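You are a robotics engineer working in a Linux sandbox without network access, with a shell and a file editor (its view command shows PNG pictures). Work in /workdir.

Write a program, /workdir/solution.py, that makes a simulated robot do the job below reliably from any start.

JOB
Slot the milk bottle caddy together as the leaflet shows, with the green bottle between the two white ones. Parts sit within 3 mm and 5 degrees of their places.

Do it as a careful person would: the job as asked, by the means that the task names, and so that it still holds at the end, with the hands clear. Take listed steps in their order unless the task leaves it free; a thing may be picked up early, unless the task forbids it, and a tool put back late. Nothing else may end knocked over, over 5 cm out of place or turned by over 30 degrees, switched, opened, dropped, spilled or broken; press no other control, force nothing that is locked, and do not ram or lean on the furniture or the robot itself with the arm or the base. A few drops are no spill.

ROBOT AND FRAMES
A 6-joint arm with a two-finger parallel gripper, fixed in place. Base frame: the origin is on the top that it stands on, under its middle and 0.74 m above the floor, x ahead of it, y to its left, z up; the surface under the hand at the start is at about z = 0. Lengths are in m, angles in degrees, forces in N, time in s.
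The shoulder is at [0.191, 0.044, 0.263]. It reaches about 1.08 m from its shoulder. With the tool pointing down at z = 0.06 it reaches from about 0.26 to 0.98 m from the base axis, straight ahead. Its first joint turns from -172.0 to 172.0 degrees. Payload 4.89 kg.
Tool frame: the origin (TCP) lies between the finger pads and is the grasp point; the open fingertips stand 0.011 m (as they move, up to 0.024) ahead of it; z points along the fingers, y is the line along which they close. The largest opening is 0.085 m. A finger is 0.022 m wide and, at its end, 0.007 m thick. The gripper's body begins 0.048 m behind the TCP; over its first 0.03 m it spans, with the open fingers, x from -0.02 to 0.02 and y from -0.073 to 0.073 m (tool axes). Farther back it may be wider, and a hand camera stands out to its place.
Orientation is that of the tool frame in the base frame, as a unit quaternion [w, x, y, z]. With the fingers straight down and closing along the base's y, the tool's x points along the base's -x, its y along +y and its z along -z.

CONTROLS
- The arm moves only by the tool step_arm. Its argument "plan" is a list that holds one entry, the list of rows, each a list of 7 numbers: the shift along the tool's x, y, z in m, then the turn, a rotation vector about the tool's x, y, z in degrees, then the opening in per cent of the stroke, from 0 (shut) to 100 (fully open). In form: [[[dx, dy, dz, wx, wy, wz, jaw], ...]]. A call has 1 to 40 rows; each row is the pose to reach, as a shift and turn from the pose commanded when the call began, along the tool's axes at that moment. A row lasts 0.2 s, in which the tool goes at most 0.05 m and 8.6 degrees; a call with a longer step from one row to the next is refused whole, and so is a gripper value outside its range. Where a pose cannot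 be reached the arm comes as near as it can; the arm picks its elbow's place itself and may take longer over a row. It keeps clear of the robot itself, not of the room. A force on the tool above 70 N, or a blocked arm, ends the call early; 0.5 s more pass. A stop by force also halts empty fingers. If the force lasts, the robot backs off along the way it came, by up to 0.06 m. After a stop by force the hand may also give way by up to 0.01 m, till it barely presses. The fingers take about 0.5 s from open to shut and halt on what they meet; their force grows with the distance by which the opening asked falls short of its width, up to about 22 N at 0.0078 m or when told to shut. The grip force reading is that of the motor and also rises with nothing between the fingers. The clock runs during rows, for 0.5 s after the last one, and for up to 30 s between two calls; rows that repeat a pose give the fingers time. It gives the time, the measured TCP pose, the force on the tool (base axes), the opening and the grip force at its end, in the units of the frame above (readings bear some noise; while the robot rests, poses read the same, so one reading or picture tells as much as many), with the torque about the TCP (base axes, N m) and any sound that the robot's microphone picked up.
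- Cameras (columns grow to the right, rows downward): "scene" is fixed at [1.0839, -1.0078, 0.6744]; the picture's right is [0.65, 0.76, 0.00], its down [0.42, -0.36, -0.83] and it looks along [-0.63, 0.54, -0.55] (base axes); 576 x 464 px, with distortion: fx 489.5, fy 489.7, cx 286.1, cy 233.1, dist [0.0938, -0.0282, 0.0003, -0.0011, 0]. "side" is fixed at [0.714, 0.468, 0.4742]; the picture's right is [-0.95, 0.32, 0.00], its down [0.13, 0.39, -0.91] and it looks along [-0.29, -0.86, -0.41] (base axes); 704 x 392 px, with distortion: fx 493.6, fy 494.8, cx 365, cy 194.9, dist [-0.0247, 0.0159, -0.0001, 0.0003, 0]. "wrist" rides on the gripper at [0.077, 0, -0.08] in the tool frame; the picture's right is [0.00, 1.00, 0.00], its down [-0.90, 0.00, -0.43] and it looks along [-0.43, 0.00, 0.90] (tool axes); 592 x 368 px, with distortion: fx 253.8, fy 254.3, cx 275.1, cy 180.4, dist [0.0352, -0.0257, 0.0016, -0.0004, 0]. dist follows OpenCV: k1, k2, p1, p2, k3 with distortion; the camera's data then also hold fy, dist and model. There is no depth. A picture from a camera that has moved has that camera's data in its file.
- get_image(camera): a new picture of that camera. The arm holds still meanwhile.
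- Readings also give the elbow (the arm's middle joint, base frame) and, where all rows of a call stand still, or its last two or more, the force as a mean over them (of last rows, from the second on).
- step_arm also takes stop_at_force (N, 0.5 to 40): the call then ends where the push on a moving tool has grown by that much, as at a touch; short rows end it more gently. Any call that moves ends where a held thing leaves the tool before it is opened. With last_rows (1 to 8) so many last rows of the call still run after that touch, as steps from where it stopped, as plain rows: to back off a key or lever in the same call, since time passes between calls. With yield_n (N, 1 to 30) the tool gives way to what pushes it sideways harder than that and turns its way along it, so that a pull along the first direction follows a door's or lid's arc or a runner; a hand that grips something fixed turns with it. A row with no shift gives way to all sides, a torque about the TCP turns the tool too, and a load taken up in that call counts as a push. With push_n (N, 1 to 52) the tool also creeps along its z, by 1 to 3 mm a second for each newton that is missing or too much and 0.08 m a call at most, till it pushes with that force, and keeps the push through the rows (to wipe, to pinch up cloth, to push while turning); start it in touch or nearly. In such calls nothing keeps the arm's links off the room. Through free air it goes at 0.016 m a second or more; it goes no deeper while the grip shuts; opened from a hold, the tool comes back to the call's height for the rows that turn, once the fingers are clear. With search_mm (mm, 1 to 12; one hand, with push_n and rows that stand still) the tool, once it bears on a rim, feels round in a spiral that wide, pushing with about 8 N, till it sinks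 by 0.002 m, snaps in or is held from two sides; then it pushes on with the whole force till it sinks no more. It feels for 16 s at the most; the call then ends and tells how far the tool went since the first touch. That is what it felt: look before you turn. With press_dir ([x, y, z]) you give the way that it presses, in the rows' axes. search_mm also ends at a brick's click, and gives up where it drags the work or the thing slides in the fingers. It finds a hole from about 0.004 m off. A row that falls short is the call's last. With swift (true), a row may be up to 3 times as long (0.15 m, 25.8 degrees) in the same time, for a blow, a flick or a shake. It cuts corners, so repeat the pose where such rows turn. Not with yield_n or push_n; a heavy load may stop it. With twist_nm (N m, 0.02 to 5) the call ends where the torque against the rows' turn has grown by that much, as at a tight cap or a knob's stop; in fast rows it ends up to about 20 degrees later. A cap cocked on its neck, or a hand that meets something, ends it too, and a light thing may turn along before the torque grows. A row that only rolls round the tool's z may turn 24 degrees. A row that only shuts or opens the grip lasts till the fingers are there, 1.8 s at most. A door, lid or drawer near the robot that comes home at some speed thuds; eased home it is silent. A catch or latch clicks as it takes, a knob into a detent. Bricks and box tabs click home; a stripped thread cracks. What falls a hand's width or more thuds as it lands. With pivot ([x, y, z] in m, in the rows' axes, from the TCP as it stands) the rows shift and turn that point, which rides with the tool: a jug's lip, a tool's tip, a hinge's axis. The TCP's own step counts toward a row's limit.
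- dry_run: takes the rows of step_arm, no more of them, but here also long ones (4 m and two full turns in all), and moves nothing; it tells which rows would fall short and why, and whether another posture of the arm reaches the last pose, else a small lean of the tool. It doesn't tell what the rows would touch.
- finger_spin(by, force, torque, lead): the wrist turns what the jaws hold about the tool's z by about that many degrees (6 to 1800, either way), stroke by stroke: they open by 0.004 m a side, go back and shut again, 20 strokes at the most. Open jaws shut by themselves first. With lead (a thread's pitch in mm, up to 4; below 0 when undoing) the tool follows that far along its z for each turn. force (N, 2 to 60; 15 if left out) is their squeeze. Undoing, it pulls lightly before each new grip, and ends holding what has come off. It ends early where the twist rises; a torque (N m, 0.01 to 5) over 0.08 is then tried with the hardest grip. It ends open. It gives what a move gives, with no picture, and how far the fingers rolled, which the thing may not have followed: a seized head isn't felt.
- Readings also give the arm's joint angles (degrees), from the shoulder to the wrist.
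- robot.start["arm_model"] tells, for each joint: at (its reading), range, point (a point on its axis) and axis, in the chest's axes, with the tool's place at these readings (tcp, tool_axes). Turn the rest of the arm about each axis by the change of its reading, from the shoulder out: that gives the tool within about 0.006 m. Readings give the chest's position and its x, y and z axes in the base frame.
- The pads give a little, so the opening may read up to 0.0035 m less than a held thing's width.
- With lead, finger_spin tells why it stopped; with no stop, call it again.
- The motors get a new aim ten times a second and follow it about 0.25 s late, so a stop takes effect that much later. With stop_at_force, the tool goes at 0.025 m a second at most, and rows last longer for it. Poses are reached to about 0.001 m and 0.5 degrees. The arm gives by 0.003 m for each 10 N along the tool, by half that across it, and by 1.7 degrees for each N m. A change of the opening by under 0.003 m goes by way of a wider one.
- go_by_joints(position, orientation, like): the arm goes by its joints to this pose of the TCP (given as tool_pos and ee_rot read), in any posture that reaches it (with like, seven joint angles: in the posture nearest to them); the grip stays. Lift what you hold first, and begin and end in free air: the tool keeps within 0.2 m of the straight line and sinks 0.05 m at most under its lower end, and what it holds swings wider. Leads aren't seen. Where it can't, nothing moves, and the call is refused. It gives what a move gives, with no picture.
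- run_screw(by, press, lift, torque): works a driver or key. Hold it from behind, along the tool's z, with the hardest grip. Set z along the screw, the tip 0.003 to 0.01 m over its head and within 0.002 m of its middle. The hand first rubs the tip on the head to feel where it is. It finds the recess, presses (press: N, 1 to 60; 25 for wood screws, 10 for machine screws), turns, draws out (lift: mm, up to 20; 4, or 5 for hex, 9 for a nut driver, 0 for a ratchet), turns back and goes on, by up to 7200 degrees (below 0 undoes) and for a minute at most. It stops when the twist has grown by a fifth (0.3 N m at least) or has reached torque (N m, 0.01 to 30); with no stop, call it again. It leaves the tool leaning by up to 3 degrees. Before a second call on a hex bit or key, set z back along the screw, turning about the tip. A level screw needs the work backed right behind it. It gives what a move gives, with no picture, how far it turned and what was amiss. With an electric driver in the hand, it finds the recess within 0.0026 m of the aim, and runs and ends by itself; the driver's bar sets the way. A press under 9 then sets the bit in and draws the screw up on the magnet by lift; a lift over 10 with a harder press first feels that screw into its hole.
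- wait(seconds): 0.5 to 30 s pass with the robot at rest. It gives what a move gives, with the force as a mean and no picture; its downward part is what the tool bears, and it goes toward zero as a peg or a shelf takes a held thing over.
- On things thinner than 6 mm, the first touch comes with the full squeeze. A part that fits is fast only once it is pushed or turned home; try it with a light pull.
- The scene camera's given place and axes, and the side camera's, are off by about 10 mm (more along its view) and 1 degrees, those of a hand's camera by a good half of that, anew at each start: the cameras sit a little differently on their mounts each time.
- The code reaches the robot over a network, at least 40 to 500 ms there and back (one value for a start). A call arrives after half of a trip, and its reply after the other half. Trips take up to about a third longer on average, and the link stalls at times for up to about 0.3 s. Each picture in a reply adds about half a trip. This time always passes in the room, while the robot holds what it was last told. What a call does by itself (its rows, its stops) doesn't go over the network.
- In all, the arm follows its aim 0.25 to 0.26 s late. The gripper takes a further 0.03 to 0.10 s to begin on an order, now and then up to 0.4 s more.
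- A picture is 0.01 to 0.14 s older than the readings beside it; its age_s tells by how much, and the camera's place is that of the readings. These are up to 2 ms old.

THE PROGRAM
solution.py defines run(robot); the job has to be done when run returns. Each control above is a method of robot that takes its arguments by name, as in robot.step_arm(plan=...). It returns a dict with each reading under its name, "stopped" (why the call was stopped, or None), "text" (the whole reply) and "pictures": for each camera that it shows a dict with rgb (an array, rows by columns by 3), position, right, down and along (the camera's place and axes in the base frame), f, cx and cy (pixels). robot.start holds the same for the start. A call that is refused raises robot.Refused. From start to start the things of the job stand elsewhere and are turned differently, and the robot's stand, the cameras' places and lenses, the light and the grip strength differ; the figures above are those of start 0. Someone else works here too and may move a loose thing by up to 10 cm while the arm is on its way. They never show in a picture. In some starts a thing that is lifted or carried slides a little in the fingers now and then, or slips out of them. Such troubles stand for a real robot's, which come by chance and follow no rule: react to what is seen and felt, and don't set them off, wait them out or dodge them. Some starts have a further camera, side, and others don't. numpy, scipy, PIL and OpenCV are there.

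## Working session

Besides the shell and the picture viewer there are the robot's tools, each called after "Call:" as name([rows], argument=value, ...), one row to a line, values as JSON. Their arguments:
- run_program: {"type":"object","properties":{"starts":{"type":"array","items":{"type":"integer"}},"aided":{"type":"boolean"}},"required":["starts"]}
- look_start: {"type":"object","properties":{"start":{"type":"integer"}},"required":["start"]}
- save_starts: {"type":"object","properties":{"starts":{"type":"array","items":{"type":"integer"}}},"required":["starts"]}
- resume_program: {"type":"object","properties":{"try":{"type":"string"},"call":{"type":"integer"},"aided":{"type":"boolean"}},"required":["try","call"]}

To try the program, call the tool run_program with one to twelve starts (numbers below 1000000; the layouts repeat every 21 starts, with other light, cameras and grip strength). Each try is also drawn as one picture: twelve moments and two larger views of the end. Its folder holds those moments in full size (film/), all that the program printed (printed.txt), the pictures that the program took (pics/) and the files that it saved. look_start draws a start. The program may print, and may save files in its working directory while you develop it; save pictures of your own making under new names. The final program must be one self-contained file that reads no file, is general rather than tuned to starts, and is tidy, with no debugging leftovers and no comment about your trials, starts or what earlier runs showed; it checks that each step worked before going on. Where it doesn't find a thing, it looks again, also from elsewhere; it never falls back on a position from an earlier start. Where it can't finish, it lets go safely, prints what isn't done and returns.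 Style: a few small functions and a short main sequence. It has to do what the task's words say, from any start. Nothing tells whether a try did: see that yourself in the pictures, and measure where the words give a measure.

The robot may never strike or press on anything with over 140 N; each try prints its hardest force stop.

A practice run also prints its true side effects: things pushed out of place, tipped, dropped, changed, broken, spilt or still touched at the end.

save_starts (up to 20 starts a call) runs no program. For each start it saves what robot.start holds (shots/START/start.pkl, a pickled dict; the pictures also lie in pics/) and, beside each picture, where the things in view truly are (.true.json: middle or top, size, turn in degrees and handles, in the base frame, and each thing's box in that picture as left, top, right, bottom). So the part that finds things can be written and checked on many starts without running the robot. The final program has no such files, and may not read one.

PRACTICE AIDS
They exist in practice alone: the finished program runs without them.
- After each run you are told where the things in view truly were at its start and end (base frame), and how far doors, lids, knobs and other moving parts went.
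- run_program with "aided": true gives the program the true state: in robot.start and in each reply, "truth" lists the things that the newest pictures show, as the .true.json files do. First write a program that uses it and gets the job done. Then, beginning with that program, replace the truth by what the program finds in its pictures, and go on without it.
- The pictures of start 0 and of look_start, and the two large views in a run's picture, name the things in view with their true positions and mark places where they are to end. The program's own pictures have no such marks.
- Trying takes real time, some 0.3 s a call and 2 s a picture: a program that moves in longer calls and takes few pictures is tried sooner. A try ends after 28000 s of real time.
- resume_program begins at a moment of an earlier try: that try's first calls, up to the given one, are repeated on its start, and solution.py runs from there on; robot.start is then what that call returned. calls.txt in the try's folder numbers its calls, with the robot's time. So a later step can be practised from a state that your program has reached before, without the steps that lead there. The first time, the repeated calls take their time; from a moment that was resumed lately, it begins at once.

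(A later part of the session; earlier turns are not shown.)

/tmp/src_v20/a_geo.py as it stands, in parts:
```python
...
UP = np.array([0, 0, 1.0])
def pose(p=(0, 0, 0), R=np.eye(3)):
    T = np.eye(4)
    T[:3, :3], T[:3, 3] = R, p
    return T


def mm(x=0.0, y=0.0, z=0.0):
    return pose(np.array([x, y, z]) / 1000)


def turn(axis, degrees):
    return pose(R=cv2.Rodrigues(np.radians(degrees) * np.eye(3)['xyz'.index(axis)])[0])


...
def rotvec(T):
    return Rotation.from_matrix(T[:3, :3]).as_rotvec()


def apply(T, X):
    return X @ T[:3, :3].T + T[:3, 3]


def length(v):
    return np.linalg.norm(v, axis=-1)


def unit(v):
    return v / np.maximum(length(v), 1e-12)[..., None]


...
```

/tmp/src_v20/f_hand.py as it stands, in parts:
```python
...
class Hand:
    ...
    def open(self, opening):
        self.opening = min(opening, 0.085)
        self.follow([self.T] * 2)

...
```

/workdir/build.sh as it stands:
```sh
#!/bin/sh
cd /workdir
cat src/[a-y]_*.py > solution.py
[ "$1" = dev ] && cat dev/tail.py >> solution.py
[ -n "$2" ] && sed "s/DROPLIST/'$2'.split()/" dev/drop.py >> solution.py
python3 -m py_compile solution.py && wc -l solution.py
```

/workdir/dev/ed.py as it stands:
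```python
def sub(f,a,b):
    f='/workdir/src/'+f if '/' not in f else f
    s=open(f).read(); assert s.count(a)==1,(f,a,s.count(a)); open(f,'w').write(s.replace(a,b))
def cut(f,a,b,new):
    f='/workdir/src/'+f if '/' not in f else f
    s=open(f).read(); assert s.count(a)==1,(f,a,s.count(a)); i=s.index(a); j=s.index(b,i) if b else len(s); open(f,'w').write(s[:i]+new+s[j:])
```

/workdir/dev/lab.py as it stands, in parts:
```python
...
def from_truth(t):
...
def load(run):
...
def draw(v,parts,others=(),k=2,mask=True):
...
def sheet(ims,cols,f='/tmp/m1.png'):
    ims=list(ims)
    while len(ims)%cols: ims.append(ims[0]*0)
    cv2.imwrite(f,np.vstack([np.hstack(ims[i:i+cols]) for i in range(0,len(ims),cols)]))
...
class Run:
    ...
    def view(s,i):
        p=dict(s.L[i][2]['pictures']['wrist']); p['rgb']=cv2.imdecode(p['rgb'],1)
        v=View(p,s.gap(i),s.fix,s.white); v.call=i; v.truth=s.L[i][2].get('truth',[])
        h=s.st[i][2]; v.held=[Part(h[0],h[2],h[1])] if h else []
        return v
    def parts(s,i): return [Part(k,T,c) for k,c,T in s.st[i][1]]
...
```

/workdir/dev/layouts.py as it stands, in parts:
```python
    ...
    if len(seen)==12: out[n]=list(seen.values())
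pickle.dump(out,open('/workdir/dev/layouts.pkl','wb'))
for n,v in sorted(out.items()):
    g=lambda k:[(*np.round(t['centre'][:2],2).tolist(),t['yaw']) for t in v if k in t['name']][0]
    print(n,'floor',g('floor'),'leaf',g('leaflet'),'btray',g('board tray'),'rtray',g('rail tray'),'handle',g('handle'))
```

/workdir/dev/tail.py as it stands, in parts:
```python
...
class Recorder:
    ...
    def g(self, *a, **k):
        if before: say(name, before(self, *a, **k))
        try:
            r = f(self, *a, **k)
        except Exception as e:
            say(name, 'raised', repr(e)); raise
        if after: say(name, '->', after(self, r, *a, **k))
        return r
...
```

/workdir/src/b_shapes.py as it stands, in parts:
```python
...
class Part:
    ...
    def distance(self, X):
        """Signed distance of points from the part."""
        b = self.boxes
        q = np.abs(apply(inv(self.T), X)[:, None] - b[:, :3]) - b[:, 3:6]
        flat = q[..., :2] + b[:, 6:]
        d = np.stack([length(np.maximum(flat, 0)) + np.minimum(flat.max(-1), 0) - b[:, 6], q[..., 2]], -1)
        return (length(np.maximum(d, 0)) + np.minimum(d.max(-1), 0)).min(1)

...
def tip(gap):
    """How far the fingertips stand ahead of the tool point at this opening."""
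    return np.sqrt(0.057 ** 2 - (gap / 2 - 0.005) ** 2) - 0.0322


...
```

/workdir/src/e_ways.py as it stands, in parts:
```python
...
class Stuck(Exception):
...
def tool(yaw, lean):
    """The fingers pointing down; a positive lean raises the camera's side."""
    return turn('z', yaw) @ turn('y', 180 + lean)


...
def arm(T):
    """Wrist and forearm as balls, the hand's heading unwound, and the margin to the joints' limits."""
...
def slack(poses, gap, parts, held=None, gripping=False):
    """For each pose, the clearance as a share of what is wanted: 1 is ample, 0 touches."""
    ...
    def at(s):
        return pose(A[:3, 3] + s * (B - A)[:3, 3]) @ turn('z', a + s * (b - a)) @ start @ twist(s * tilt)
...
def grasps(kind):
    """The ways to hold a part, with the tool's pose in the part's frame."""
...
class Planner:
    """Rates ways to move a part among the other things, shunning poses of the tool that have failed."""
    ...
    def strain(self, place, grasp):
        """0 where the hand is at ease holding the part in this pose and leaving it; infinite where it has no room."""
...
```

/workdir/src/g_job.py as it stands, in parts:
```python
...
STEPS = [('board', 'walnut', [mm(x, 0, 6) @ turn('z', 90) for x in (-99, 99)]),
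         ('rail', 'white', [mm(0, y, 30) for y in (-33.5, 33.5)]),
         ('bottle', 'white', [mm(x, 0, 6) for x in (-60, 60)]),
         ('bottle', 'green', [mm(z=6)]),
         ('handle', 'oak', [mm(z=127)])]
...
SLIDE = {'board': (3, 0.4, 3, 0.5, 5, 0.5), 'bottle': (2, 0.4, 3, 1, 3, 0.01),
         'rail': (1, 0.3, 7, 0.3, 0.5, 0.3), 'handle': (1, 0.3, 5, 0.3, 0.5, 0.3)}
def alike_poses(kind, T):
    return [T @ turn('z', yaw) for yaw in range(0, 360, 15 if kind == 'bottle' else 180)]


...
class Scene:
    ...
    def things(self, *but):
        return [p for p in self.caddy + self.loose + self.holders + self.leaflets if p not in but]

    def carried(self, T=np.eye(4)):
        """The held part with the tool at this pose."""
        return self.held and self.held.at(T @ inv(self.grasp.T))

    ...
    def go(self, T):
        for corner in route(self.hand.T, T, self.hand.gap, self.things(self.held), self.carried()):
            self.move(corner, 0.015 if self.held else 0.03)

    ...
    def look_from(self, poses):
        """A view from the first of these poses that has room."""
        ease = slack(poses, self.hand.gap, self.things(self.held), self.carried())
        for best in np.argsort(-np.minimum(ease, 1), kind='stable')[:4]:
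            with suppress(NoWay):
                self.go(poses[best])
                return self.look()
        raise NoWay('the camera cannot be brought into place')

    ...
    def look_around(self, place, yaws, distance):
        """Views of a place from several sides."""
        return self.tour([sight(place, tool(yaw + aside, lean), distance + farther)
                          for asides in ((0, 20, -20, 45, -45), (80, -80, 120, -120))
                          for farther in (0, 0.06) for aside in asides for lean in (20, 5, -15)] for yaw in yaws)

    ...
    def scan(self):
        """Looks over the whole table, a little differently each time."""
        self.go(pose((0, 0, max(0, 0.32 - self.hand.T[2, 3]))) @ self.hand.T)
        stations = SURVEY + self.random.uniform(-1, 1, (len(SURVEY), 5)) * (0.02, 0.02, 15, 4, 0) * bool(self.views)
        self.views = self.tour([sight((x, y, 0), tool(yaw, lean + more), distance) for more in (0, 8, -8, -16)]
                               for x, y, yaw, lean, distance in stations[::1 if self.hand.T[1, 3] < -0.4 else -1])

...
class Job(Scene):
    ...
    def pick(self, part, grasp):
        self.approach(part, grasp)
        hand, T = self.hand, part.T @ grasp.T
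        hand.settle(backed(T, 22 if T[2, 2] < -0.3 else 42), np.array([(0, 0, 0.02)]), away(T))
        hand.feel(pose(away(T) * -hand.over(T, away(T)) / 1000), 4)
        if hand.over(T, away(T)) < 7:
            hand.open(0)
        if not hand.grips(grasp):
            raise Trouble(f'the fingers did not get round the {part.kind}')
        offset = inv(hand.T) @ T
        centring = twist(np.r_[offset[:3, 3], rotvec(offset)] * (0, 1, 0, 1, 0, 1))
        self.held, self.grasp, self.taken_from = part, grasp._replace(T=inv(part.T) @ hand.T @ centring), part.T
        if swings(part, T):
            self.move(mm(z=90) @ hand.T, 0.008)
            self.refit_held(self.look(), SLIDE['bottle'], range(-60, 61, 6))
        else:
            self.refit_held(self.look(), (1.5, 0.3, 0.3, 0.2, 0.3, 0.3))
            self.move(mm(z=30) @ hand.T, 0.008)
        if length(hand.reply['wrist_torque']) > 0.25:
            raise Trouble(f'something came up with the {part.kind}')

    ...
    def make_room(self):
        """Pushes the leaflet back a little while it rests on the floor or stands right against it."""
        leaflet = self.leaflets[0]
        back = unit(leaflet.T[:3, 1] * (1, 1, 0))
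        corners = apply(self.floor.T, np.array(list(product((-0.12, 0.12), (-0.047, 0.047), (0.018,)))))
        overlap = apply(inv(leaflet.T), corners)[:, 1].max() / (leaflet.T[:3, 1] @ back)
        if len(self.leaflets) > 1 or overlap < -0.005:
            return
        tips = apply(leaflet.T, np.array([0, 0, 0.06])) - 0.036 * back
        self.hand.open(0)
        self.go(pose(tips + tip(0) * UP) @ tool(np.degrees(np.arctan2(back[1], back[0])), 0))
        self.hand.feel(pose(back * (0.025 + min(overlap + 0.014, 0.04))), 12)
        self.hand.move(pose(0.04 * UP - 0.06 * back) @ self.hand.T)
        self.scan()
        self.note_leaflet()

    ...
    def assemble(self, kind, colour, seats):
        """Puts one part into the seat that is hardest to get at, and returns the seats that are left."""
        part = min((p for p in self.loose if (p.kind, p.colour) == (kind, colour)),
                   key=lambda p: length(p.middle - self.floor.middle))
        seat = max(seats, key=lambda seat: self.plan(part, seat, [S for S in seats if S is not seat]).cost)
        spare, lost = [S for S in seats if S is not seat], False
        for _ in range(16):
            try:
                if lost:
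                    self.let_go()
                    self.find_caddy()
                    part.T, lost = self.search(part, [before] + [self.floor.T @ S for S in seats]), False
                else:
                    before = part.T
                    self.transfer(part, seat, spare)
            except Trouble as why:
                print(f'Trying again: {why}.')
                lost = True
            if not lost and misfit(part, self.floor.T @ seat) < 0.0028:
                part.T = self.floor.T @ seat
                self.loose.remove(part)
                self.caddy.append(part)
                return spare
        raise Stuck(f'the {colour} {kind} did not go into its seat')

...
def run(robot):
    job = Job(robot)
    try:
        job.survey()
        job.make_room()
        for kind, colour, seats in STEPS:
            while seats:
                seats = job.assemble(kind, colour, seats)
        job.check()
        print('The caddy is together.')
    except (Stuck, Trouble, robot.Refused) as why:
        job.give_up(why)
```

```bash
cd /workdir && ls -la dev | cut -c24-100; cat dev/t7.py | head -50
```

```text
t  4096 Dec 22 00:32 .
t  4096 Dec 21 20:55 ..
t  1232 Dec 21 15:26 base.py
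t   854 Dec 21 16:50 calls.py
t  2678 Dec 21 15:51 collect.py
t  1596 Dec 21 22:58 drop.py
t   368 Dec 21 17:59 ed.py
t   179 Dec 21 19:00 ev.sh
t  3729 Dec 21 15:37 geo.py
t  3767 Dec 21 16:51 lab.py
t 33817 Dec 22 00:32 layouts.pkl
t   695 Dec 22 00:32 layouts.py
t  1395 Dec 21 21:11 margins.py
t   412 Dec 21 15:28 mont.py
t  5262 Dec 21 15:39 motion.py
t  1427 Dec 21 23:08 plans.py
t  7433 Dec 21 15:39 proto.py
t   647 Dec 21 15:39 rec.py
t   747 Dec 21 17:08 res.py
t   339 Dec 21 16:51 show.py
t   669 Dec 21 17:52 slips.py
t  3477 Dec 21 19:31 t7.py
t   915 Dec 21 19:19 t8.py
t  5116 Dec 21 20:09 tail.py
t   522 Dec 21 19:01 tr.py
t   882 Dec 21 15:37 truth.py
t  1845 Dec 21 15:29 vis0.py
t  1138 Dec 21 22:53 why.py
exec(open('/workdir/dev/lab.py').read())
import json
class R: start={'ee_rot':[0,0,1,0],'tool_pos':[.4,-.4,.3],'finger_gap':.085}
def layout(s):
    th={}
    for f in glob.glob(f'/workdir/shots/{s}/pics/*.true.json'):
        for t in json.load(open(f))['things']: th[(t['name'],tuple(t['centre']))]=t
    P=[p for p in map(from_truth,th.values()) if p]
    for p in P:
        if p.kind=='leaflet' and s: p.T=p.T@mm(0,-3,-3)@turn('x',6)
    L={3:(.051,-.502,98),9:(.1,-.44,90),10:(.064,-.588,93),13:(.086,-.554,84),19:(.077,-.578,91)}
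    if not any(p.kind=='leaflet' for p in P):
        x,y,a=L[s]; p=from_truth(dict(name='caddy leaflet',centre=[x,y,.133],yaw=a,tilt=0)); p.T=p.T@mm(0,-3,-3)@turn('x',6); P.append(p)
    return P
if __name__=='__main__':
  drop=len(sys.argv)>2; rng=np.random.default_rng(int(sys.argv[2]) if drop else 0); poses=[]
  for s in eval(sys.argv[1]):
    P=layout(s); j=Job(R); j.caddy=[p for p in P if p.kind=='floor']; j.leaflets=[p for p in P if p.kind=='leaflet']; j.loose=[p for p in P if p.kind not in('floor','leaflet')]
    j.blocks=[Part('blocks',p.T) for p in j.loose if p.kind=='rail']; j.spots=[p.middle*(1,1,0)+.003*UP for p in j.loose if p.kind in('board','bottle')]; H=sight((.41,-.48,0),tool(0,0),.42); out=[]; t0=time.time()
    def go(T,gap,held=None,part=None):
        global H
        try:
            w=route(H,T,gap,j.things(part),held); m=min(slack(between(a,b,.015,4),gap,j.things(part),held).min() for a,b in zip([H]+w,w))
            poses.append([H]+w)
        except Trouble: w=[]; m=-9
        H=T; return f'{m:.1f}' if m<.4 else ''
    for kind,col,seats in STEPS:
        while seats:
            part=min([p for p in j.loose if (p.kind,p.colour)==(kind,col)],key=lambda p:length(p.middle-j.floor.middle))
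            seat = max(seats, key=lambda seat: j.plan(part, seat, [S for S in seats if S is not seat]).cost); spare=[S for S in seats if S is not seat]
            if drop:
                a=part.middle
                while True:
                    c=a+(j.floor.middle-a)*rng.uniform()+rng.normal(size=3)*.06; T=RESTS[kind][-1][0]
                    part.T=pose(c*(1,1,0))@mm(z=2)@turn('z',rng.uniform(0,360))@pose(-(T@MIDDLE[kind])[:3,3]*(1,1,0))@T
                    if .2<c[0]<.54 and room(part.balls,j.things(part)).min()>0.0005: break
            while True:
                w=j.plan(part,seat,spare)
                if w.cost==np.inf: out.append(f'STUCK {kind} {part.middle[:2].round(2)} {max(Planner(part,j.things(part),[]).strain(part.T,g)<np.inf for g in grasps(kind))}'); part.T=j.floor.T@seat; break
                G=w.grasp; goals=[j.floor.T@S for S in alike_poses(kind,seat)] if w.stage is None else [w.stage]
                pl=Planner(part,j.things(part),[]); a=pl.strain(part.T,G); T=pl.best_goal(G,goals,part.T@G.T)
                r1=go(backed(part.T@G.T,45),G.width+.016); H=mm(z=30)@part.T@G.T; l1=np.degrees(np.arccos(-(part.T@G.T)[2,2]))
                ly=abs(T[2,2])<.5
                r2=go(mm(z=35 if ly else ENTRY[kind].hover)@T@G.T,G.width,part.at(inv(G.T)),part); H=mm(z=45)@T@G.T; part.T=T
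                out.append(f'{kind[:3]}{"~" if ly else ""} {l1:.0f}>{np.degrees(np.arccos(-H[2,2])):.0f}'+(f' !{r1},{r2}' if r1+r2 else ''))
                if w.stage is None: break
            seats=spare; j.loose.remove(part); j.caddy.append(part)
    print(s,round(time.time()-t0),'|'.join(out),flush=True)
  if drop: pickle.dump(poses,open(f'/tmp/poses{sys.argv[2]}.pkl','wb'))
```

```bash
cd /workdir && cat > dev/kin.py <<'EOF'
# kinematic dry run of the whole flow on made-up layouts (no vision, no physics)
exec(open('/workdir/dev/lab.py').read())
import io,contextlib,traceback
LAY=pickle.load(open('/workdir/dev/layouts.pkl','rb')); A=Run('028_start30'); LENS=A.view(min(A.st))
def fit(parts,*a,**k): return np.eye(4),0.6
def agreement(*a): return 0.6
def exposure(*a): return 0
def trace(*a): return None
class Rob:
    start={'wrist_torque':[0,0,0]}
    class Refused(Exception): pass
class Hand(Hand):
    T=None; gap=0.085; width=0; worst=9
    def look(s): return copy(LENS)
    def follow(s,path,**o):
        if not o and len(path)>2:
            m=slack(path,s.gap,J.things(J.held),J.carried(),gripping=True); m=m[(length(np.array([T[:3,3] for T in path])-path[0][:3,3])>.05)&(length(np.array([T[:3,3] for T in path])-path[-1][:3,3])>.05)]
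            if len(m): s.worst=min(s.worst,m.min())
        s.T=path[-1]; s.gap=s.opening or s.width
_pick=Job.pick
def pick(s,p,g):
    s.hand.width=g.width; P=Planner(p,s.things(p),[]); LOG.append(P.strain(p.T,g)); _pick(s,p,g)
Job.pick=pick
Job.search=lambda s,p,h=():p.T
Job.find_caddy=lambda s:None
def note(s): s.leaflets[0].T=pose(unit(s.leaflets[0].T[:3,1]*(1,1,0))*0.038)@s.leaflets[0].T
Job.note_leaflet=note
def make(rng):
    while True:
        base=LAY[rng.choice(list(LAY))]; g=lambda v,k:[t for t in v if k in t['name']][0]
        other=LAY[rng.choice(list(LAY))]; bx=lambda v:(g(v,'board tray')['centre'][0]+g(v,'rail tray')['centre'][0])/2
        P=[from_truth(t) for t in base if 'tray' not in t['name'] and 'leaflet' not in t['name'] and 'floor' not in t['name']]
        trays=[Part('tray',pose((*t['centre'][:2],0))@turn('z',t['yaw']),'dark') for t in base if 'tray' in t['name']]
        t=g(other,'leaflet'); leaf=from_truth(dict(t,centre=np.add(t['centre'],(bx(base)-bx(other)+rng.normal()*.01,rng.normal()*.02,0)),yaw=90+rng.uniform(-13,13),tilt=0)); leaf.T=leaf.T@mm(0,-3,-3)@turn('x',6)
        floor=Part('floor',pose((bx(base)+rng.uniform(-.11,.06),rng.uniform(-.52,-.33),0))@turn('z',rng.uniform(0,360)),'walnut')
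        X=apply(floor.T,np.array(list(product(np.linspace(-.12,.12,13),(-.047,0,.047),(.009,)))))
        if min(p.distance(X).min() for p in P+trays)>0.008 and apply(inv(leaf.T),X)[:,1].max()<0.015 and X[:,0].max()<bx(base)+.18: return floor,P,trays,leaf
for seed in range(int(sys.argv[1]),int(sys.argv[2])):
    rng=np.random.default_rng(seed); floor,P,trays,leaf=make(rng); J=Job(Rob); J.hand.T=pose((.356,-.46,.28))@tool(0,0); LOG=[]; out=io.StringIO(); t0=time.time()
    def survey():
        J.scan(); J.leaflets=[leaf]; J.caddy=[floor]; J.look_around(floor.middle,(60,-20,-100,-190),.26); J.loose=P
        J.holders=trays+[Part('blocks',p.T) for p in P if p.kind=='rail']; J.spots=[p.middle*(1,1,0)+.003*UP for p in P if p.kind=='board']; J.hand.worst=9
    J.survey=survey; Job_=Job; Job=lambda r:J
    try:
        with contextlib.redirect_stdout(out): run(Rob)
    except Exception: out.write(traceback.format_exc()[-400:])
    Job=Job_; txt=out.getvalue().replace('Trying again: ','').replace('\n',' | ')
    print(seed,f"{time.time()-t0:.0f}s floor {floor.T[:2,3]} {np.degrees(rotvec(floor.T)[2])%180:.0f} leaf {leaf.T[:2,3]} picks {len(LOG)} strain {max(LOG+[0]):.1f} worst {J.hand.worst:.2f}",txt[:260],flush=True)
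EOF
export OMP_NUM_THREADS=1; timeout 500 python3 dev/kin.py 0 3 > /tmp/o1 2>&1 & timeout 500 python3 dev/kin.py 3 6 > /tmp/o2 2>&1; wait; cat /tmp/o1 /tmp/o2
```

```text
0 70s floor [ 0.44 -0.35] 38 leaf [ 0.2  -0.45] picks 10 strain 0.0 worst 1.26 The caddy is together. | 
1 74s floor [ 0.35 -0.44] 118 leaf [ 0.15 -0.6 ] picks 11 strain 0.0 worst 1.01 The caddy is together. | 
2 75s floor [ 0.4  -0.38] 68 leaf [ 0.16 -0.53] picks 10 strain 0.0 worst 0.85 The caddy is together. | 
3 73s floor [ 0.32 -0.44] 172 leaf [ 0.13 -0.49] picks 10 strain 0.0 worst 0.97 The caddy is together. | 
4 76s floor [ 0.4  -0.45] 109 leaf [ 0.23 -0.56] picks 10 strain 0.0 worst 0.89 The caddy is together. | 
5 79s floor [ 0.29 -0.45] 147 leaf [ 0.13 -0.47] picks 10 strain 0.0 worst 1.00 The caddy is together. | 
```

```bash
cd /workdir && export OMP_NUM_THREADS=1; (python3 dev/kin.py 6 46 > /tmp/o1 2>&1 & python3 dev/kin.py 46 86 > /tmp/o2 2>&1; wait); cat /tmp/o1 /tmp/o2 | wc -l
```

```text
Still running in the background as job /tmp/bash_jobs.1000/b584a2aab25f (pid 3777).
```

```bash
cat /tmp/bash_jobs.1000/b584a2aab25f/rc 2>/dev/null; pgrep -af kin.py; cat /tmp/o1 /tmp/o2 | wc -l; cat /tmp/o1 /tmp/o2 | awk '!/picks (9|10|11) strain 0\.[0-9] worst (0\.[6-9]|[1-9]).* The caddy is together/ || /\|.*\|/'
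```

```text
32
15 4s floor [ 0.39 -0.34] 119 leaf [ 0.29 -0.44] picks 0 strain 0.0 worst 9.00 Not finished: the arm has no clear way. Parts not put in: walnut board, walnut board, white rail, white rail, white bottle, white bottle, green bottle, oak handle | 
```

```bash
cd /workdir && sed '/^for seed in range/,$d' dev/kin.py > /tmp/k0.py && cat >> /tmp/k0.py <<'EOF'
rng=np.random.default_rng(int(sys.argv[1])); floor,P,trays,leaf=make(rng); J=Job(Rob); J.hand.T=pose((.356,-.46,.28))@tool(0,0)
J.scan(); J.leaflets=[leaf]; J.caddy=[floor]; J.loose=P
print('after scan',J.hand.T[:3,3],slack([J.hand.T],.085,J.things()))
try: J.look_around(floor.middle,(60,-20,-100,-190),.26)
except Trouble as e: print('look',e)
print('after looks',J.hand.T[:3,3],slack([J.hand.T],.085,J.things()))
back = unit(leaf.T[:3, 1] * (1, 1, 0)); tips = apply(leaf.T, np.array([0, 0, 0.06])) - 0.036 * back
T=pose(tips + tip(0) * UP) @ tool(np.degrees(np.arctan2(back[1], back[0])), 0)
print(T[:3,3],arm(T)[1:],slack([T],0,J.things()),[(p.kind,slack([T],0,[p])) for p in J.things()][:1], slack([T],0,[leaf]))
for yaw in range(0,360,45):
    for lean in (0,20,-20):
        U=pose(tips)@tool(np.degrees(np.arctan2(back[1], back[0]))+yaw,lean)@pose((0,0,-tip(0))); print(yaw,lean,slack([U],0,J.things()).round(2),end=' ')
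    print()
EOF
OMP_NUM_THREADS=1 python3 /tmp/k0.py 15
```

```text
after scan [ 0.4  -0.02  0.33] [2.91]
after looks [ 0.32 -0.33  0.17] [1.63]
[ 0.29 -0.45  0.08] (np.float64(-186.9747566750208), np.float64(5.5819180123080425)) [-0.28] [('floor', array([2.32]))] [-0.28]
0 0 [-0.28] 0 20 [-0.6] 0 -20 [1.16] 
45 0 [-0.28] 45 20 [-0.15] 45 -20 [0.23] 
90 0 [-0.28] 90 20 [0.14] 90 -20 [-0.95] 
135 0 [-0.28] 135 20 [0.87] 135 -20 [-1.29] 
180 0 [-0.28] 180 20 [1.16] 180 -20 [-0.6] 
225 0 [-0.28] 225 20 [0.23] 225 -20 [-1.29] 
270 0 [-0.28] 270 20 [-0.95] 270 -20 [0.14] 
315 0 [-0.28] 315 20 [-0.73] 315 -20 [0.87] 
```

```bash
sleep 200; pgrep -af kin.py | wc -l; cat /tmp/o1 /tmp/o2 | wc -l; cat /tmp/o1 /tmp/o2 | awk '!/picks (9|10|11) strain 0\.[0-9] worst (0\.[6-9]|[1-9]).* The caddy is together/ || /\|.*\|/' | cut -c1-260
```

```text
2
73
15 4s floor [ 0.39 -0.34] 119 leaf [ 0.29 -0.44] picks 0 strain 0.0 worst 9.00 Not finished: the arm has no clear way. Parts not put in: walnut board, walnut board, white rail, white rail, white bottle, white bottle, green bottle, oak handle | 
28 6s floor [ 0.29 -0.46] 135 leaf [ 0.18 -0.49] picks 0 strain 0.0 worst 9.00 Not finished: the arm has no clear way. Parts not put in: walnut board, walnut board, white rail, white rail, white bottle, white bottle, green bottle, oak handle | 
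29 8s floor [ 0.3  -0.34] 160 leaf [ 0.17 -0.57] picks 0 strain 0.0 worst 9.00 Not finished: the arm has no clear way. Parts not put in: walnut board, walnut board, white rail, white rail, white bottle, white bottle, green bottle, oak handle | 
34 133s floor [ 0.36 -0.38] 64 leaf [ 0.18 -0.57] picks 10 strain 0.8 worst 0.88 the board had to be drawn into the open. | The caddy is together. | 
66 122s floor [ 0.32 -0.36] 37 leaf [ 0.17 -0.58] picks 10 strain 2.5 worst 0.90 The caddy is together. | 
70 104s floor [ 0.41 -0.43] 75 leaf [ 0.22 -0.35] picks 8 strain 1.0 worst 0.81 The caddy is together. | 
78 7s floor [ 0.36 -0.41] 137 leaf [ 0.25 -0.38] picks 0 strain 0.0 worst 9.00 Not finished: the arm has no clear way. Parts not put in: walnut board, walnut board, white rail, white rail, white bottle, white bottle, green bottle, oak handle | 
```

```bash
cd /workdir && sed '/^for seed in range/,$d' dev/kin.py > /tmp/k0.py && cat >> /tmp/k0.py <<'EOF'
def table(J,leaf,name):
    back = unit(leaf.T[:3, 1] * (1, 1, 0)); tips = apply(leaf.T, np.array([0, 0, 0.06])) - 0.036 * back
    for yaw in (0,180):
        o=[]
        for lean in (0,10,20,30,45):
            U=pose(tips)@tool(np.degrees(np.arctan2(back[1], back[0]))+yaw,lean*(1 if yaw else -1))@pose((0,0,-tip(0))); V=pose(back*.065)@U
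            o.append(f"{slack([U],0,J.things())[0]:5.2f}/{slack([V],0,J.things(leaf)+[leaf.at(pose(back*.075)@leaf.T)])[0]:5.2f}")
        print(name,yaw,*o)
for seed in (15,28,29,78):
    rng=np.random.default_rng(seed); floor,P,trays,leaf=make(rng); J=Job(Rob); J.leaflets=[leaf]; J.caddy=[floor]; J.loose=P; table(J,leaf,seed)
for r in ('019_start0','026_start42'):
    A=Run(r); ps=A.parts(min(k for k in A.st if len(A.st[k][1])>10)); k=max(k for k in A.st if k<27); leaf=[p for p in A.parts(k) if p.kind=='leaflet'][0]
    J=Job(Rob); J.leaflets=[leaf]; J.caddy=ps[:1]; J.loose=[p for p in ps if p.kind in SLIDE]; table(J,leaf,r)
EOF
OMP_NUM_THREADS=1 python3 /tmp/k0.py; cat /tmp/o1 /tmp/o2 | tail -n +1 | wc -l
```

```text
15 0 -0.28/-0.19  0.26/ 0.54  1.16/ 1.39  1.66/ 2.17  1.81/ 2.39
15 180 -0.28/-0.19  0.26/ 0.54  1.16/ 1.39  1.66/ 2.17  1.81/ 2.39
28 0 -0.27/-0.03  0.35/ 0.71  1.18/ 1.48  1.66/ 2.10  1.81/ 2.39
28 180 -0.27/-0.03  0.35/ 0.71  1.18/ 1.48  1.66/ 2.10  1.81/ 2.39
29 0 -0.11/ 0.28  0.60/ 1.03  1.34/ 1.71  1.66/ 2.24  1.81/ 2.39
29 180 -0.11/ 0.28  0.60/ 1.03  1.34/ 1.71  1.66/ 2.24  1.81/ 2.39
78 0 -0.10/ 0.43  0.56/ 1.07  1.29/ 1.69  1.66/ 2.24  1.81/ 2.39
78 180 -0.10/ 0.43  0.56/ 1.07  1.29/ 1.69  1.66/ 2.24  1.81/ 2.39
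019_start0 0  0.73/ 1.18  1.36/ 1.83  1.45/ 1.98  1.55/ 2.05  1.53/ 1.95
019_start0 180  0.73/ 1.18  1.36/ 1.83  1.45/ 1.98  1.55/ 2.05  1.53/ 1.95
026_start42 0  0.53/ 0.93  1.26/ 1.62  1.47/ 1.81  1.57/ 1.71  1.57/ 1.57
026_start42 180  0.53/ 0.93  1.26/ 1.62  1.47/ 1.81  1.57/ 1.71  1.57/ 1.57
73
```

```bash
cd /workdir && pkill -f kin.py; cat > /tmp/e.py <<'EOF'
exec(open('dev/ed.py').read())
sub('g_job.py', "np.array([0, 0, 0.06])) - 0.036 * back", "np.array([0, 0, 0.06])) - 0.033 * back")
sub('g_job.py', "self.go(pose(tips + tip(0) * UP) @ tool(np.degrees(np.arctan2(back[1], back[0])), 0))",
 "self.go(pose(tips) @ tool(np.degrees(np.arctan2(back[1], back[0])), -20) @ pose((0, 0, -tip(0))))")
sub('g_job.py', "        job.make_room()\n", "        with suppress(NoWay):\n            job.make_room()\n")
EOF
python3 /tmp/e.py; export OMP_NUM_THREADS=1; (for s in 15 28; do python3 dev/kin.py $s $((s+1)); done > /tmp/o3 2>&1 & for s in 29 78; do python3 dev/kin.py $s $((s+1)); done > /tmp/o4 2>&1; wait); cat /tmp/o3 /tmp/o4; ./build.sh dev
```

```text
15 45s floor [ 0.39 -0.34] 119 leaf [ 0.25 -0.44] picks 0 strain 0.0 worst 0.87 the board had to be drawn into the open. | the board had to be drawn into the open. | the board had to be drawn into the open. | the board had to be drawn into the open. | the board had to be drawn into the open. | the board had to be drawn into the open. | th
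28 133s floor [ 0.29 -0.46] 135 leaf [ 0.14 -0.49] picks 9 strain 0.8 worst 0.73 The caddy is together. | 
29 132s floor [ 0.3  -0.34] 160 leaf [ 0.13 -0.57] picks 10 strain 0.0 worst 1.12 The caddy is together. | 
78 143s floor [ 0.36 -0.41] 137 leaf [ 0.21 -0.38] picks 10 strain 0.0 worst 0.93 The caddy is together. | 
1479 solution.py
```

Call:
run_program(starts=[0,42,105], aided=true)

```text
start 0: the program ran to its end; ended at 713 s after 319 calls; force stops 0; side effects: none; picture: runs/029_start0/film.png
truly, at the start (base frame, m): caddy floor middle [0.384, -0.414, 0.009], turned -154.0 degrees; caddy end board middle [0.348, -0.824, 0.01], turned 97.0 degrees; caddy side rail middle [0.394, -0.074, 0.024], turned -178.0 degrees; caddy end board middle [0.333, -0.697, 0.01], turned 97.0 degrees; caddy side rail middle [0.397, -0.015, 0.024], turned -178.0 degrees; caddy handle middle [0.386, -0.137, 0.015], turned -180.0 degrees; white milk bottle middle [0.485, -0.657, 0.054], turned -173.0 degrees; green milk bottle middle [0.507, -0.839, 0.054], turned 164.0 degrees; white milk bottle middle [0.495, -0.742, 0.054], turned -173.0 degrees; caddy leaflet middle [0.176, -0.439, 0.143], turned 98.0 degrees; caddy board tray middle [0.403, -0.757, 0.007], turned 98.0 degrees
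truly, at the end (base frame, m): caddy floor middle [0.383, -0.415, 0.009], turned -154.0 degrees; caddy end board middle [0.472, -0.372, 0.079], turned 116.0 degrees; caddy side rail middle [0.369, -0.385, 0.05], turned -154.0 degrees; caddy end board middle [0.294, -0.459, 0.079], turned 116.0 degrees; caddy side rail middle [0.398, -0.446, 0.05], turned -154.0 degrees; caddy handle middle [0.383, -0.416, 0.138], turned -154.0 degrees; white milk bottle middle [0.33, -0.441, 0.056], turned -177.0 degrees; green milk bottle middle [0.383, -0.415, 0.056], turned 160.0 degrees; white milk bottle middle [0.438, -0.388, 0.056], turned 153.0 degrees; caddy leaflet middle [0.156, -0.441, 0.133], turned 98.0 degrees; caddy board tray middle [0.403, -0.757, 0.007], turned 98.0 degrees
The caddy is together.
calls 320 t 713 cpu 212

start 42: the program ran to its end; ended at 709 s after 326 calls; force stops 0; side effects: none; picture: runs/029_start42/film.png
truly, at the start (base frame, m): caddy floor middle [0.384, -0.414, 0.009], turned -154.0 degrees; caddy end board middle [0.348, -0.824, 0.01], turned 97.0 degrees; caddy side rail middle [0.394, -0.074, 0.024], turned -178.0 degrees; caddy end board middle [0.333, -0.697, 0.01], turned 97.0 degrees; caddy side rail middle [0.397, -0.015, 0.024], turned -178.0 degrees; caddy handle middle [0.386, -0.137, 0.015], turned -180.0 degrees; white milk bottle middle [0.485, -0.657, 0.054], turned -173.0 degrees; green milk bottle middle [0.507, -0.839, 0.054], turned 164.0 degrees; white milk bottle middle [0.495, -0.742, 0.054], turned -173.0 degrees; caddy leaflet middle [0.176, -0.439, 0.143], turned 98.0 degrees; caddy board tray middle [0.403, -0.757, 0.007], turned 98.0 degrees
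truly, at the end (base frame, m): caddy floor middle [0.384, -0.416, 0.009], turned -154.0 degrees; caddy end board middle [0.472, -0.372, 0.079], turned 116.0 degrees; caddy side rail middle [0.369, -0.386, 0.05], turned -154.0 degrees; caddy end board middle [0.295, -0.46, 0.079], turned 116.0 degrees; caddy side rail middle [0.399, -0.446, 0.05], turned -154.0 degrees; caddy handle middle [0.383, -0.416, 0.138], turned -154.0 degrees; white milk bottle middle [0.33, -0.442, 0.056], turned -177.0 degrees; green milk bottle middle [0.384, -0.416, 0.056], turned 161.0 degrees; white milk bottle middle [0.437, -0.389, 0.056], turned -177.0 degrees; caddy leaflet middle [0.157, -0.442, 0.133], turned 98.0 degrees; caddy board tray middle [0.403, -0.757, 0.007], turned 98.0 degrees
The caddy is together.
calls 327 t 708 cpu 201

start 105: the program ran to its end; ended at 735 s after 314 calls; force stops 0; side effects: none; picture: runs/029_start105/film.png
truly, at the start (base frame, m): caddy floor middle [0.384, -0.414, 0.009], turned -154.0 degrees; caddy end board middle [0.348, -0.824, 0.01], turned 97.0 degrees; caddy side rail middle [0.394, -0.074, 0.024], turned -178.0 degrees; caddy end board middle [0.333, -0.697, 0.01], turned 97.0 degrees; caddy side rail middle [0.397, -0.015, 0.024], turned -178.0 degrees; caddy handle middle [0.386, -0.137, 0.015], turned -180.0 degrees; white milk bottle middle [0.485, -0.657, 0.054], turned -173.0 degrees; green milk bottle middle [0.507, -0.839, 0.054], turned 164.0 degrees; white milk bottle middle [0.495, -0.742, 0.054], turned -173.0 degrees; caddy rail tray middle [0.405, -0.055, 0.009], turned 92.0 degrees
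truly, at the end (base frame, m): caddy floor middle [0.383, -0.414, 0.009], turned -153.0 degrees; caddy end board middle [0.472, -0.369, 0.079], turned 117.0 degrees; caddy side rail middle [0.368, -0.384, 0.05], turned -153.0 degrees; caddy end board middle [0.295, -0.458, 0.079], turned 117.0 degrees; caddy side rail middle [0.399, -0.444, 0.05], turned -153.0 degrees; caddy handle middle [0.383, -0.414, 0.138], turned -153.0 degrees; white milk bottle middle [0.33, -0.44, 0.056], turned 169.0 degrees; green milk bottle middle [0.383, -0.413, 0.056], turned 176.0 degrees; white milk bottle middle [0.437, -0.387, 0.056], turned -176.0 degrees; caddy leaflet middle [0.157, -0.442, 0.133], turned 97.0 degrees; caddy board tray middle [0.403, -0.757, 0.007], turned 98.0 degrees
The caddy is together.
calls 315 t 734 cpu 200
```

```bash
cd /workdir && for r in 029_start0 029_start42 029_start105; do echo $r; python3 - $r <<'EOF'
import pickle,sys,numpy as np
L=pickle.load(open(f'/workdir/runs/{sys.argv[1]}/log.pkl','rb')); last=None
for i,(n,kw,r) in enumerate(L):
    for t in r.get('truth',[]):
        if 'leaflet' in t['name'] and (last is None or np.abs(np.array(t['centre'])-last).max()>0.0015):
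            if last is None: first=np.array(t['centre'])
            last=np.array(t['centre']); print('  ',i,t['centre'],t['yaw'],t['tilt'],t['size'],'moved',round(1000*np.linalg.norm(last-first),1))
    if 'stop_at_force' in kw and kw['stop_at_force']==12: print('   push',i,L[i-1][2]['tool_pos'],r['tool_pos'],r['ft_force'],r['stopped'])
EOF
done
sed '/^for seed in range/,$d' dev/kin.py > /tmp/k0.py && cat >> /tmp/k0.py <<'EOF'
R=Run('029_start0'); ks=[k for k in sorted(R.st) if k>30]; sheet([draw(R.view(k),[p for p in R.parts(ks[12]) if p.kind=='leaflet'],k=1,mask=False) for k in ks[2:6]],2)
rng=np.random.default_rng(15); floor,P,trays,leaf=make(rng); J=Job(Rob); J.leaflets=[leaf]; J.caddy=[floor]; J.loose=P; J.holders=trays; note(J)
for part in P:
  if part.kind=='board':
    Pl=Planner(part,J.things(part),[]); G=grasps('board')
    print('pick',np.array([Pl.strain(part.T,g) for g in G]))
for S in STEPS[0][2]:
    for T in alike_poses('board',floor.T@S): print('seat',T[:2,3],np.array([Pl.strain(T,g) for g in G]))
EOF
OMP_NUM_THREADS=1 python3 /tmp/k0.py
```

```text
029_start0
   0 [0.176, -0.439, 0.143] 98.0 6 [0.42, 0.193, 0.265] moved 0.0
   28 [0.156, -0.441, 0.133] 98.0 0 [0.42, 0.193, 0.265] moved 22.4
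   push 28 [0.3098, -0.4238, 0.0724] [0.2454, -0.432, 0.0712] [0.4, 0.0, 0.3] None
029_start42
   0 [0.176, -0.439, 0.143] 98.0 6 [0.42, 0.193, 0.265] moved 0.0
   28 [0.157, -0.442, 0.133] 98.0 0 [0.42, 0.193, 0.265] moved 21.7
   push 28 [0.3095, -0.4226, 0.07] [0.2443, -0.432, 0.0714] [0.3, -0.6, 0.4] None
029_start105
   6 [0.176, -0.439, 0.143] 98.0 6 [0.42, 0.193, 0.265] moved 0.0
   28 [0.157, -0.442, 0.133] 97.0 0 [0.42, 0.193, 0.265] moved 21.7
   push 28 [0.311, -0.4265, 0.072] [0.2449, -0.4343, 0.0705] [1.6, -0.9, 1.7] None
pick [0.    inf 1.23  inf 1.85  inf  inf  inf  inf  inf  inf  inf 0.13  inf]
pick [0.36  inf 0.    inf  inf  inf  inf  inf  inf  inf 0.    inf 9.88  inf]
seat [ 0.44 -0.43] [inf inf inf inf inf inf inf inf inf  0. inf inf inf inf]
seat [ 0.44 -0.43] [inf inf inf inf inf inf inf inf  0. inf inf inf inf inf]
seat [ 0.35 -0.25] [inf inf inf inf inf inf inf inf inf  0. inf inf inf inf]
seat [ 0.35 -0.25] [inf inf inf inf inf inf inf inf  0. inf inf inf inf inf]
```

View /tmp/m1.png

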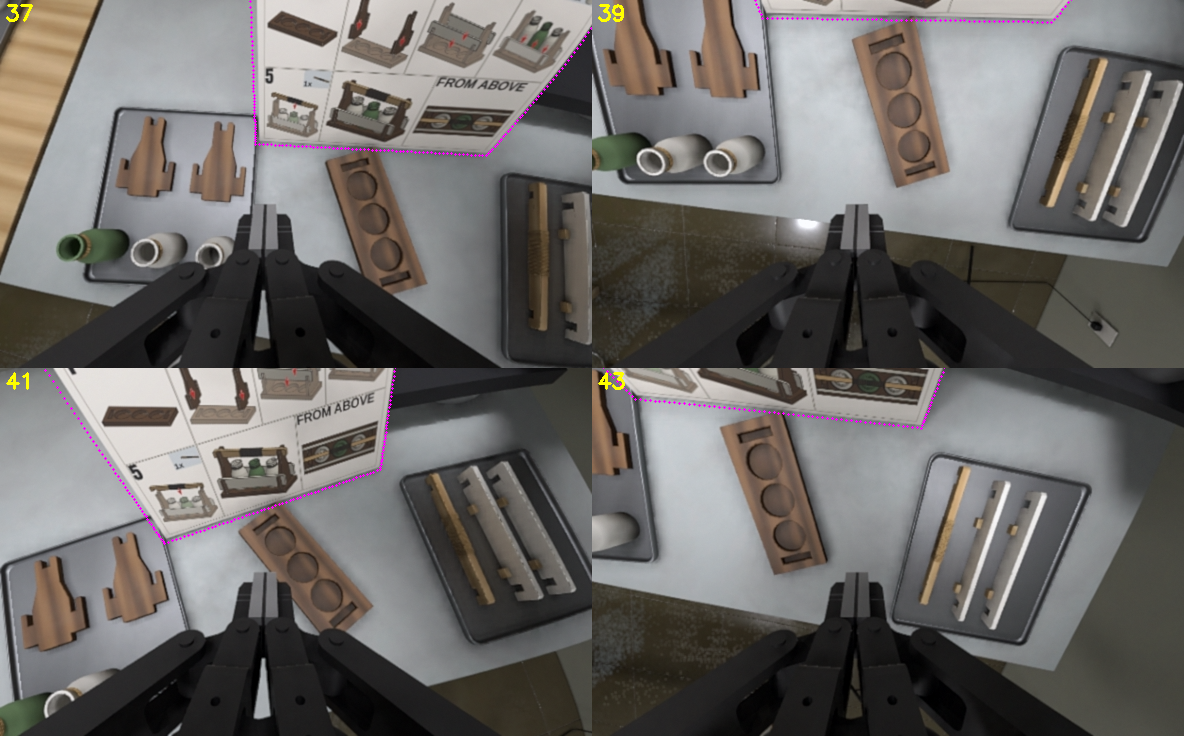

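```bash
cd /workdir && python3 - <<'EOF'
exec(open('dev/ed.py').read())
sub('g_job.py', "min(overlap + 0.014, 0.04)", "min(overlap + 0.018, 0.048)")
EOF
./build.sh && cp -r src /tmp/src_v21 && cp solution.py /tmp/solution_v21.py; awk 'length>120' solution.py | wc -l; grep -n -E "truth|open\(['\"]|pickle|import " solution.py; python3 -m pyflakes solution.py 2>/dev/null
```

```text
1375 solution.py
0
6:from collections import namedtuple
7:from contextlib import suppress
8:from copy import copy
9:from functools import lru_cache
10:from itertools import combinations, product, takewhile
12:import cv2
13:import numpy as np
14:from numpy.linalg import inv
15:from scipy.sparse.csgraph import dijkstra
16:from scipy.spatial.transform import Rotation
```

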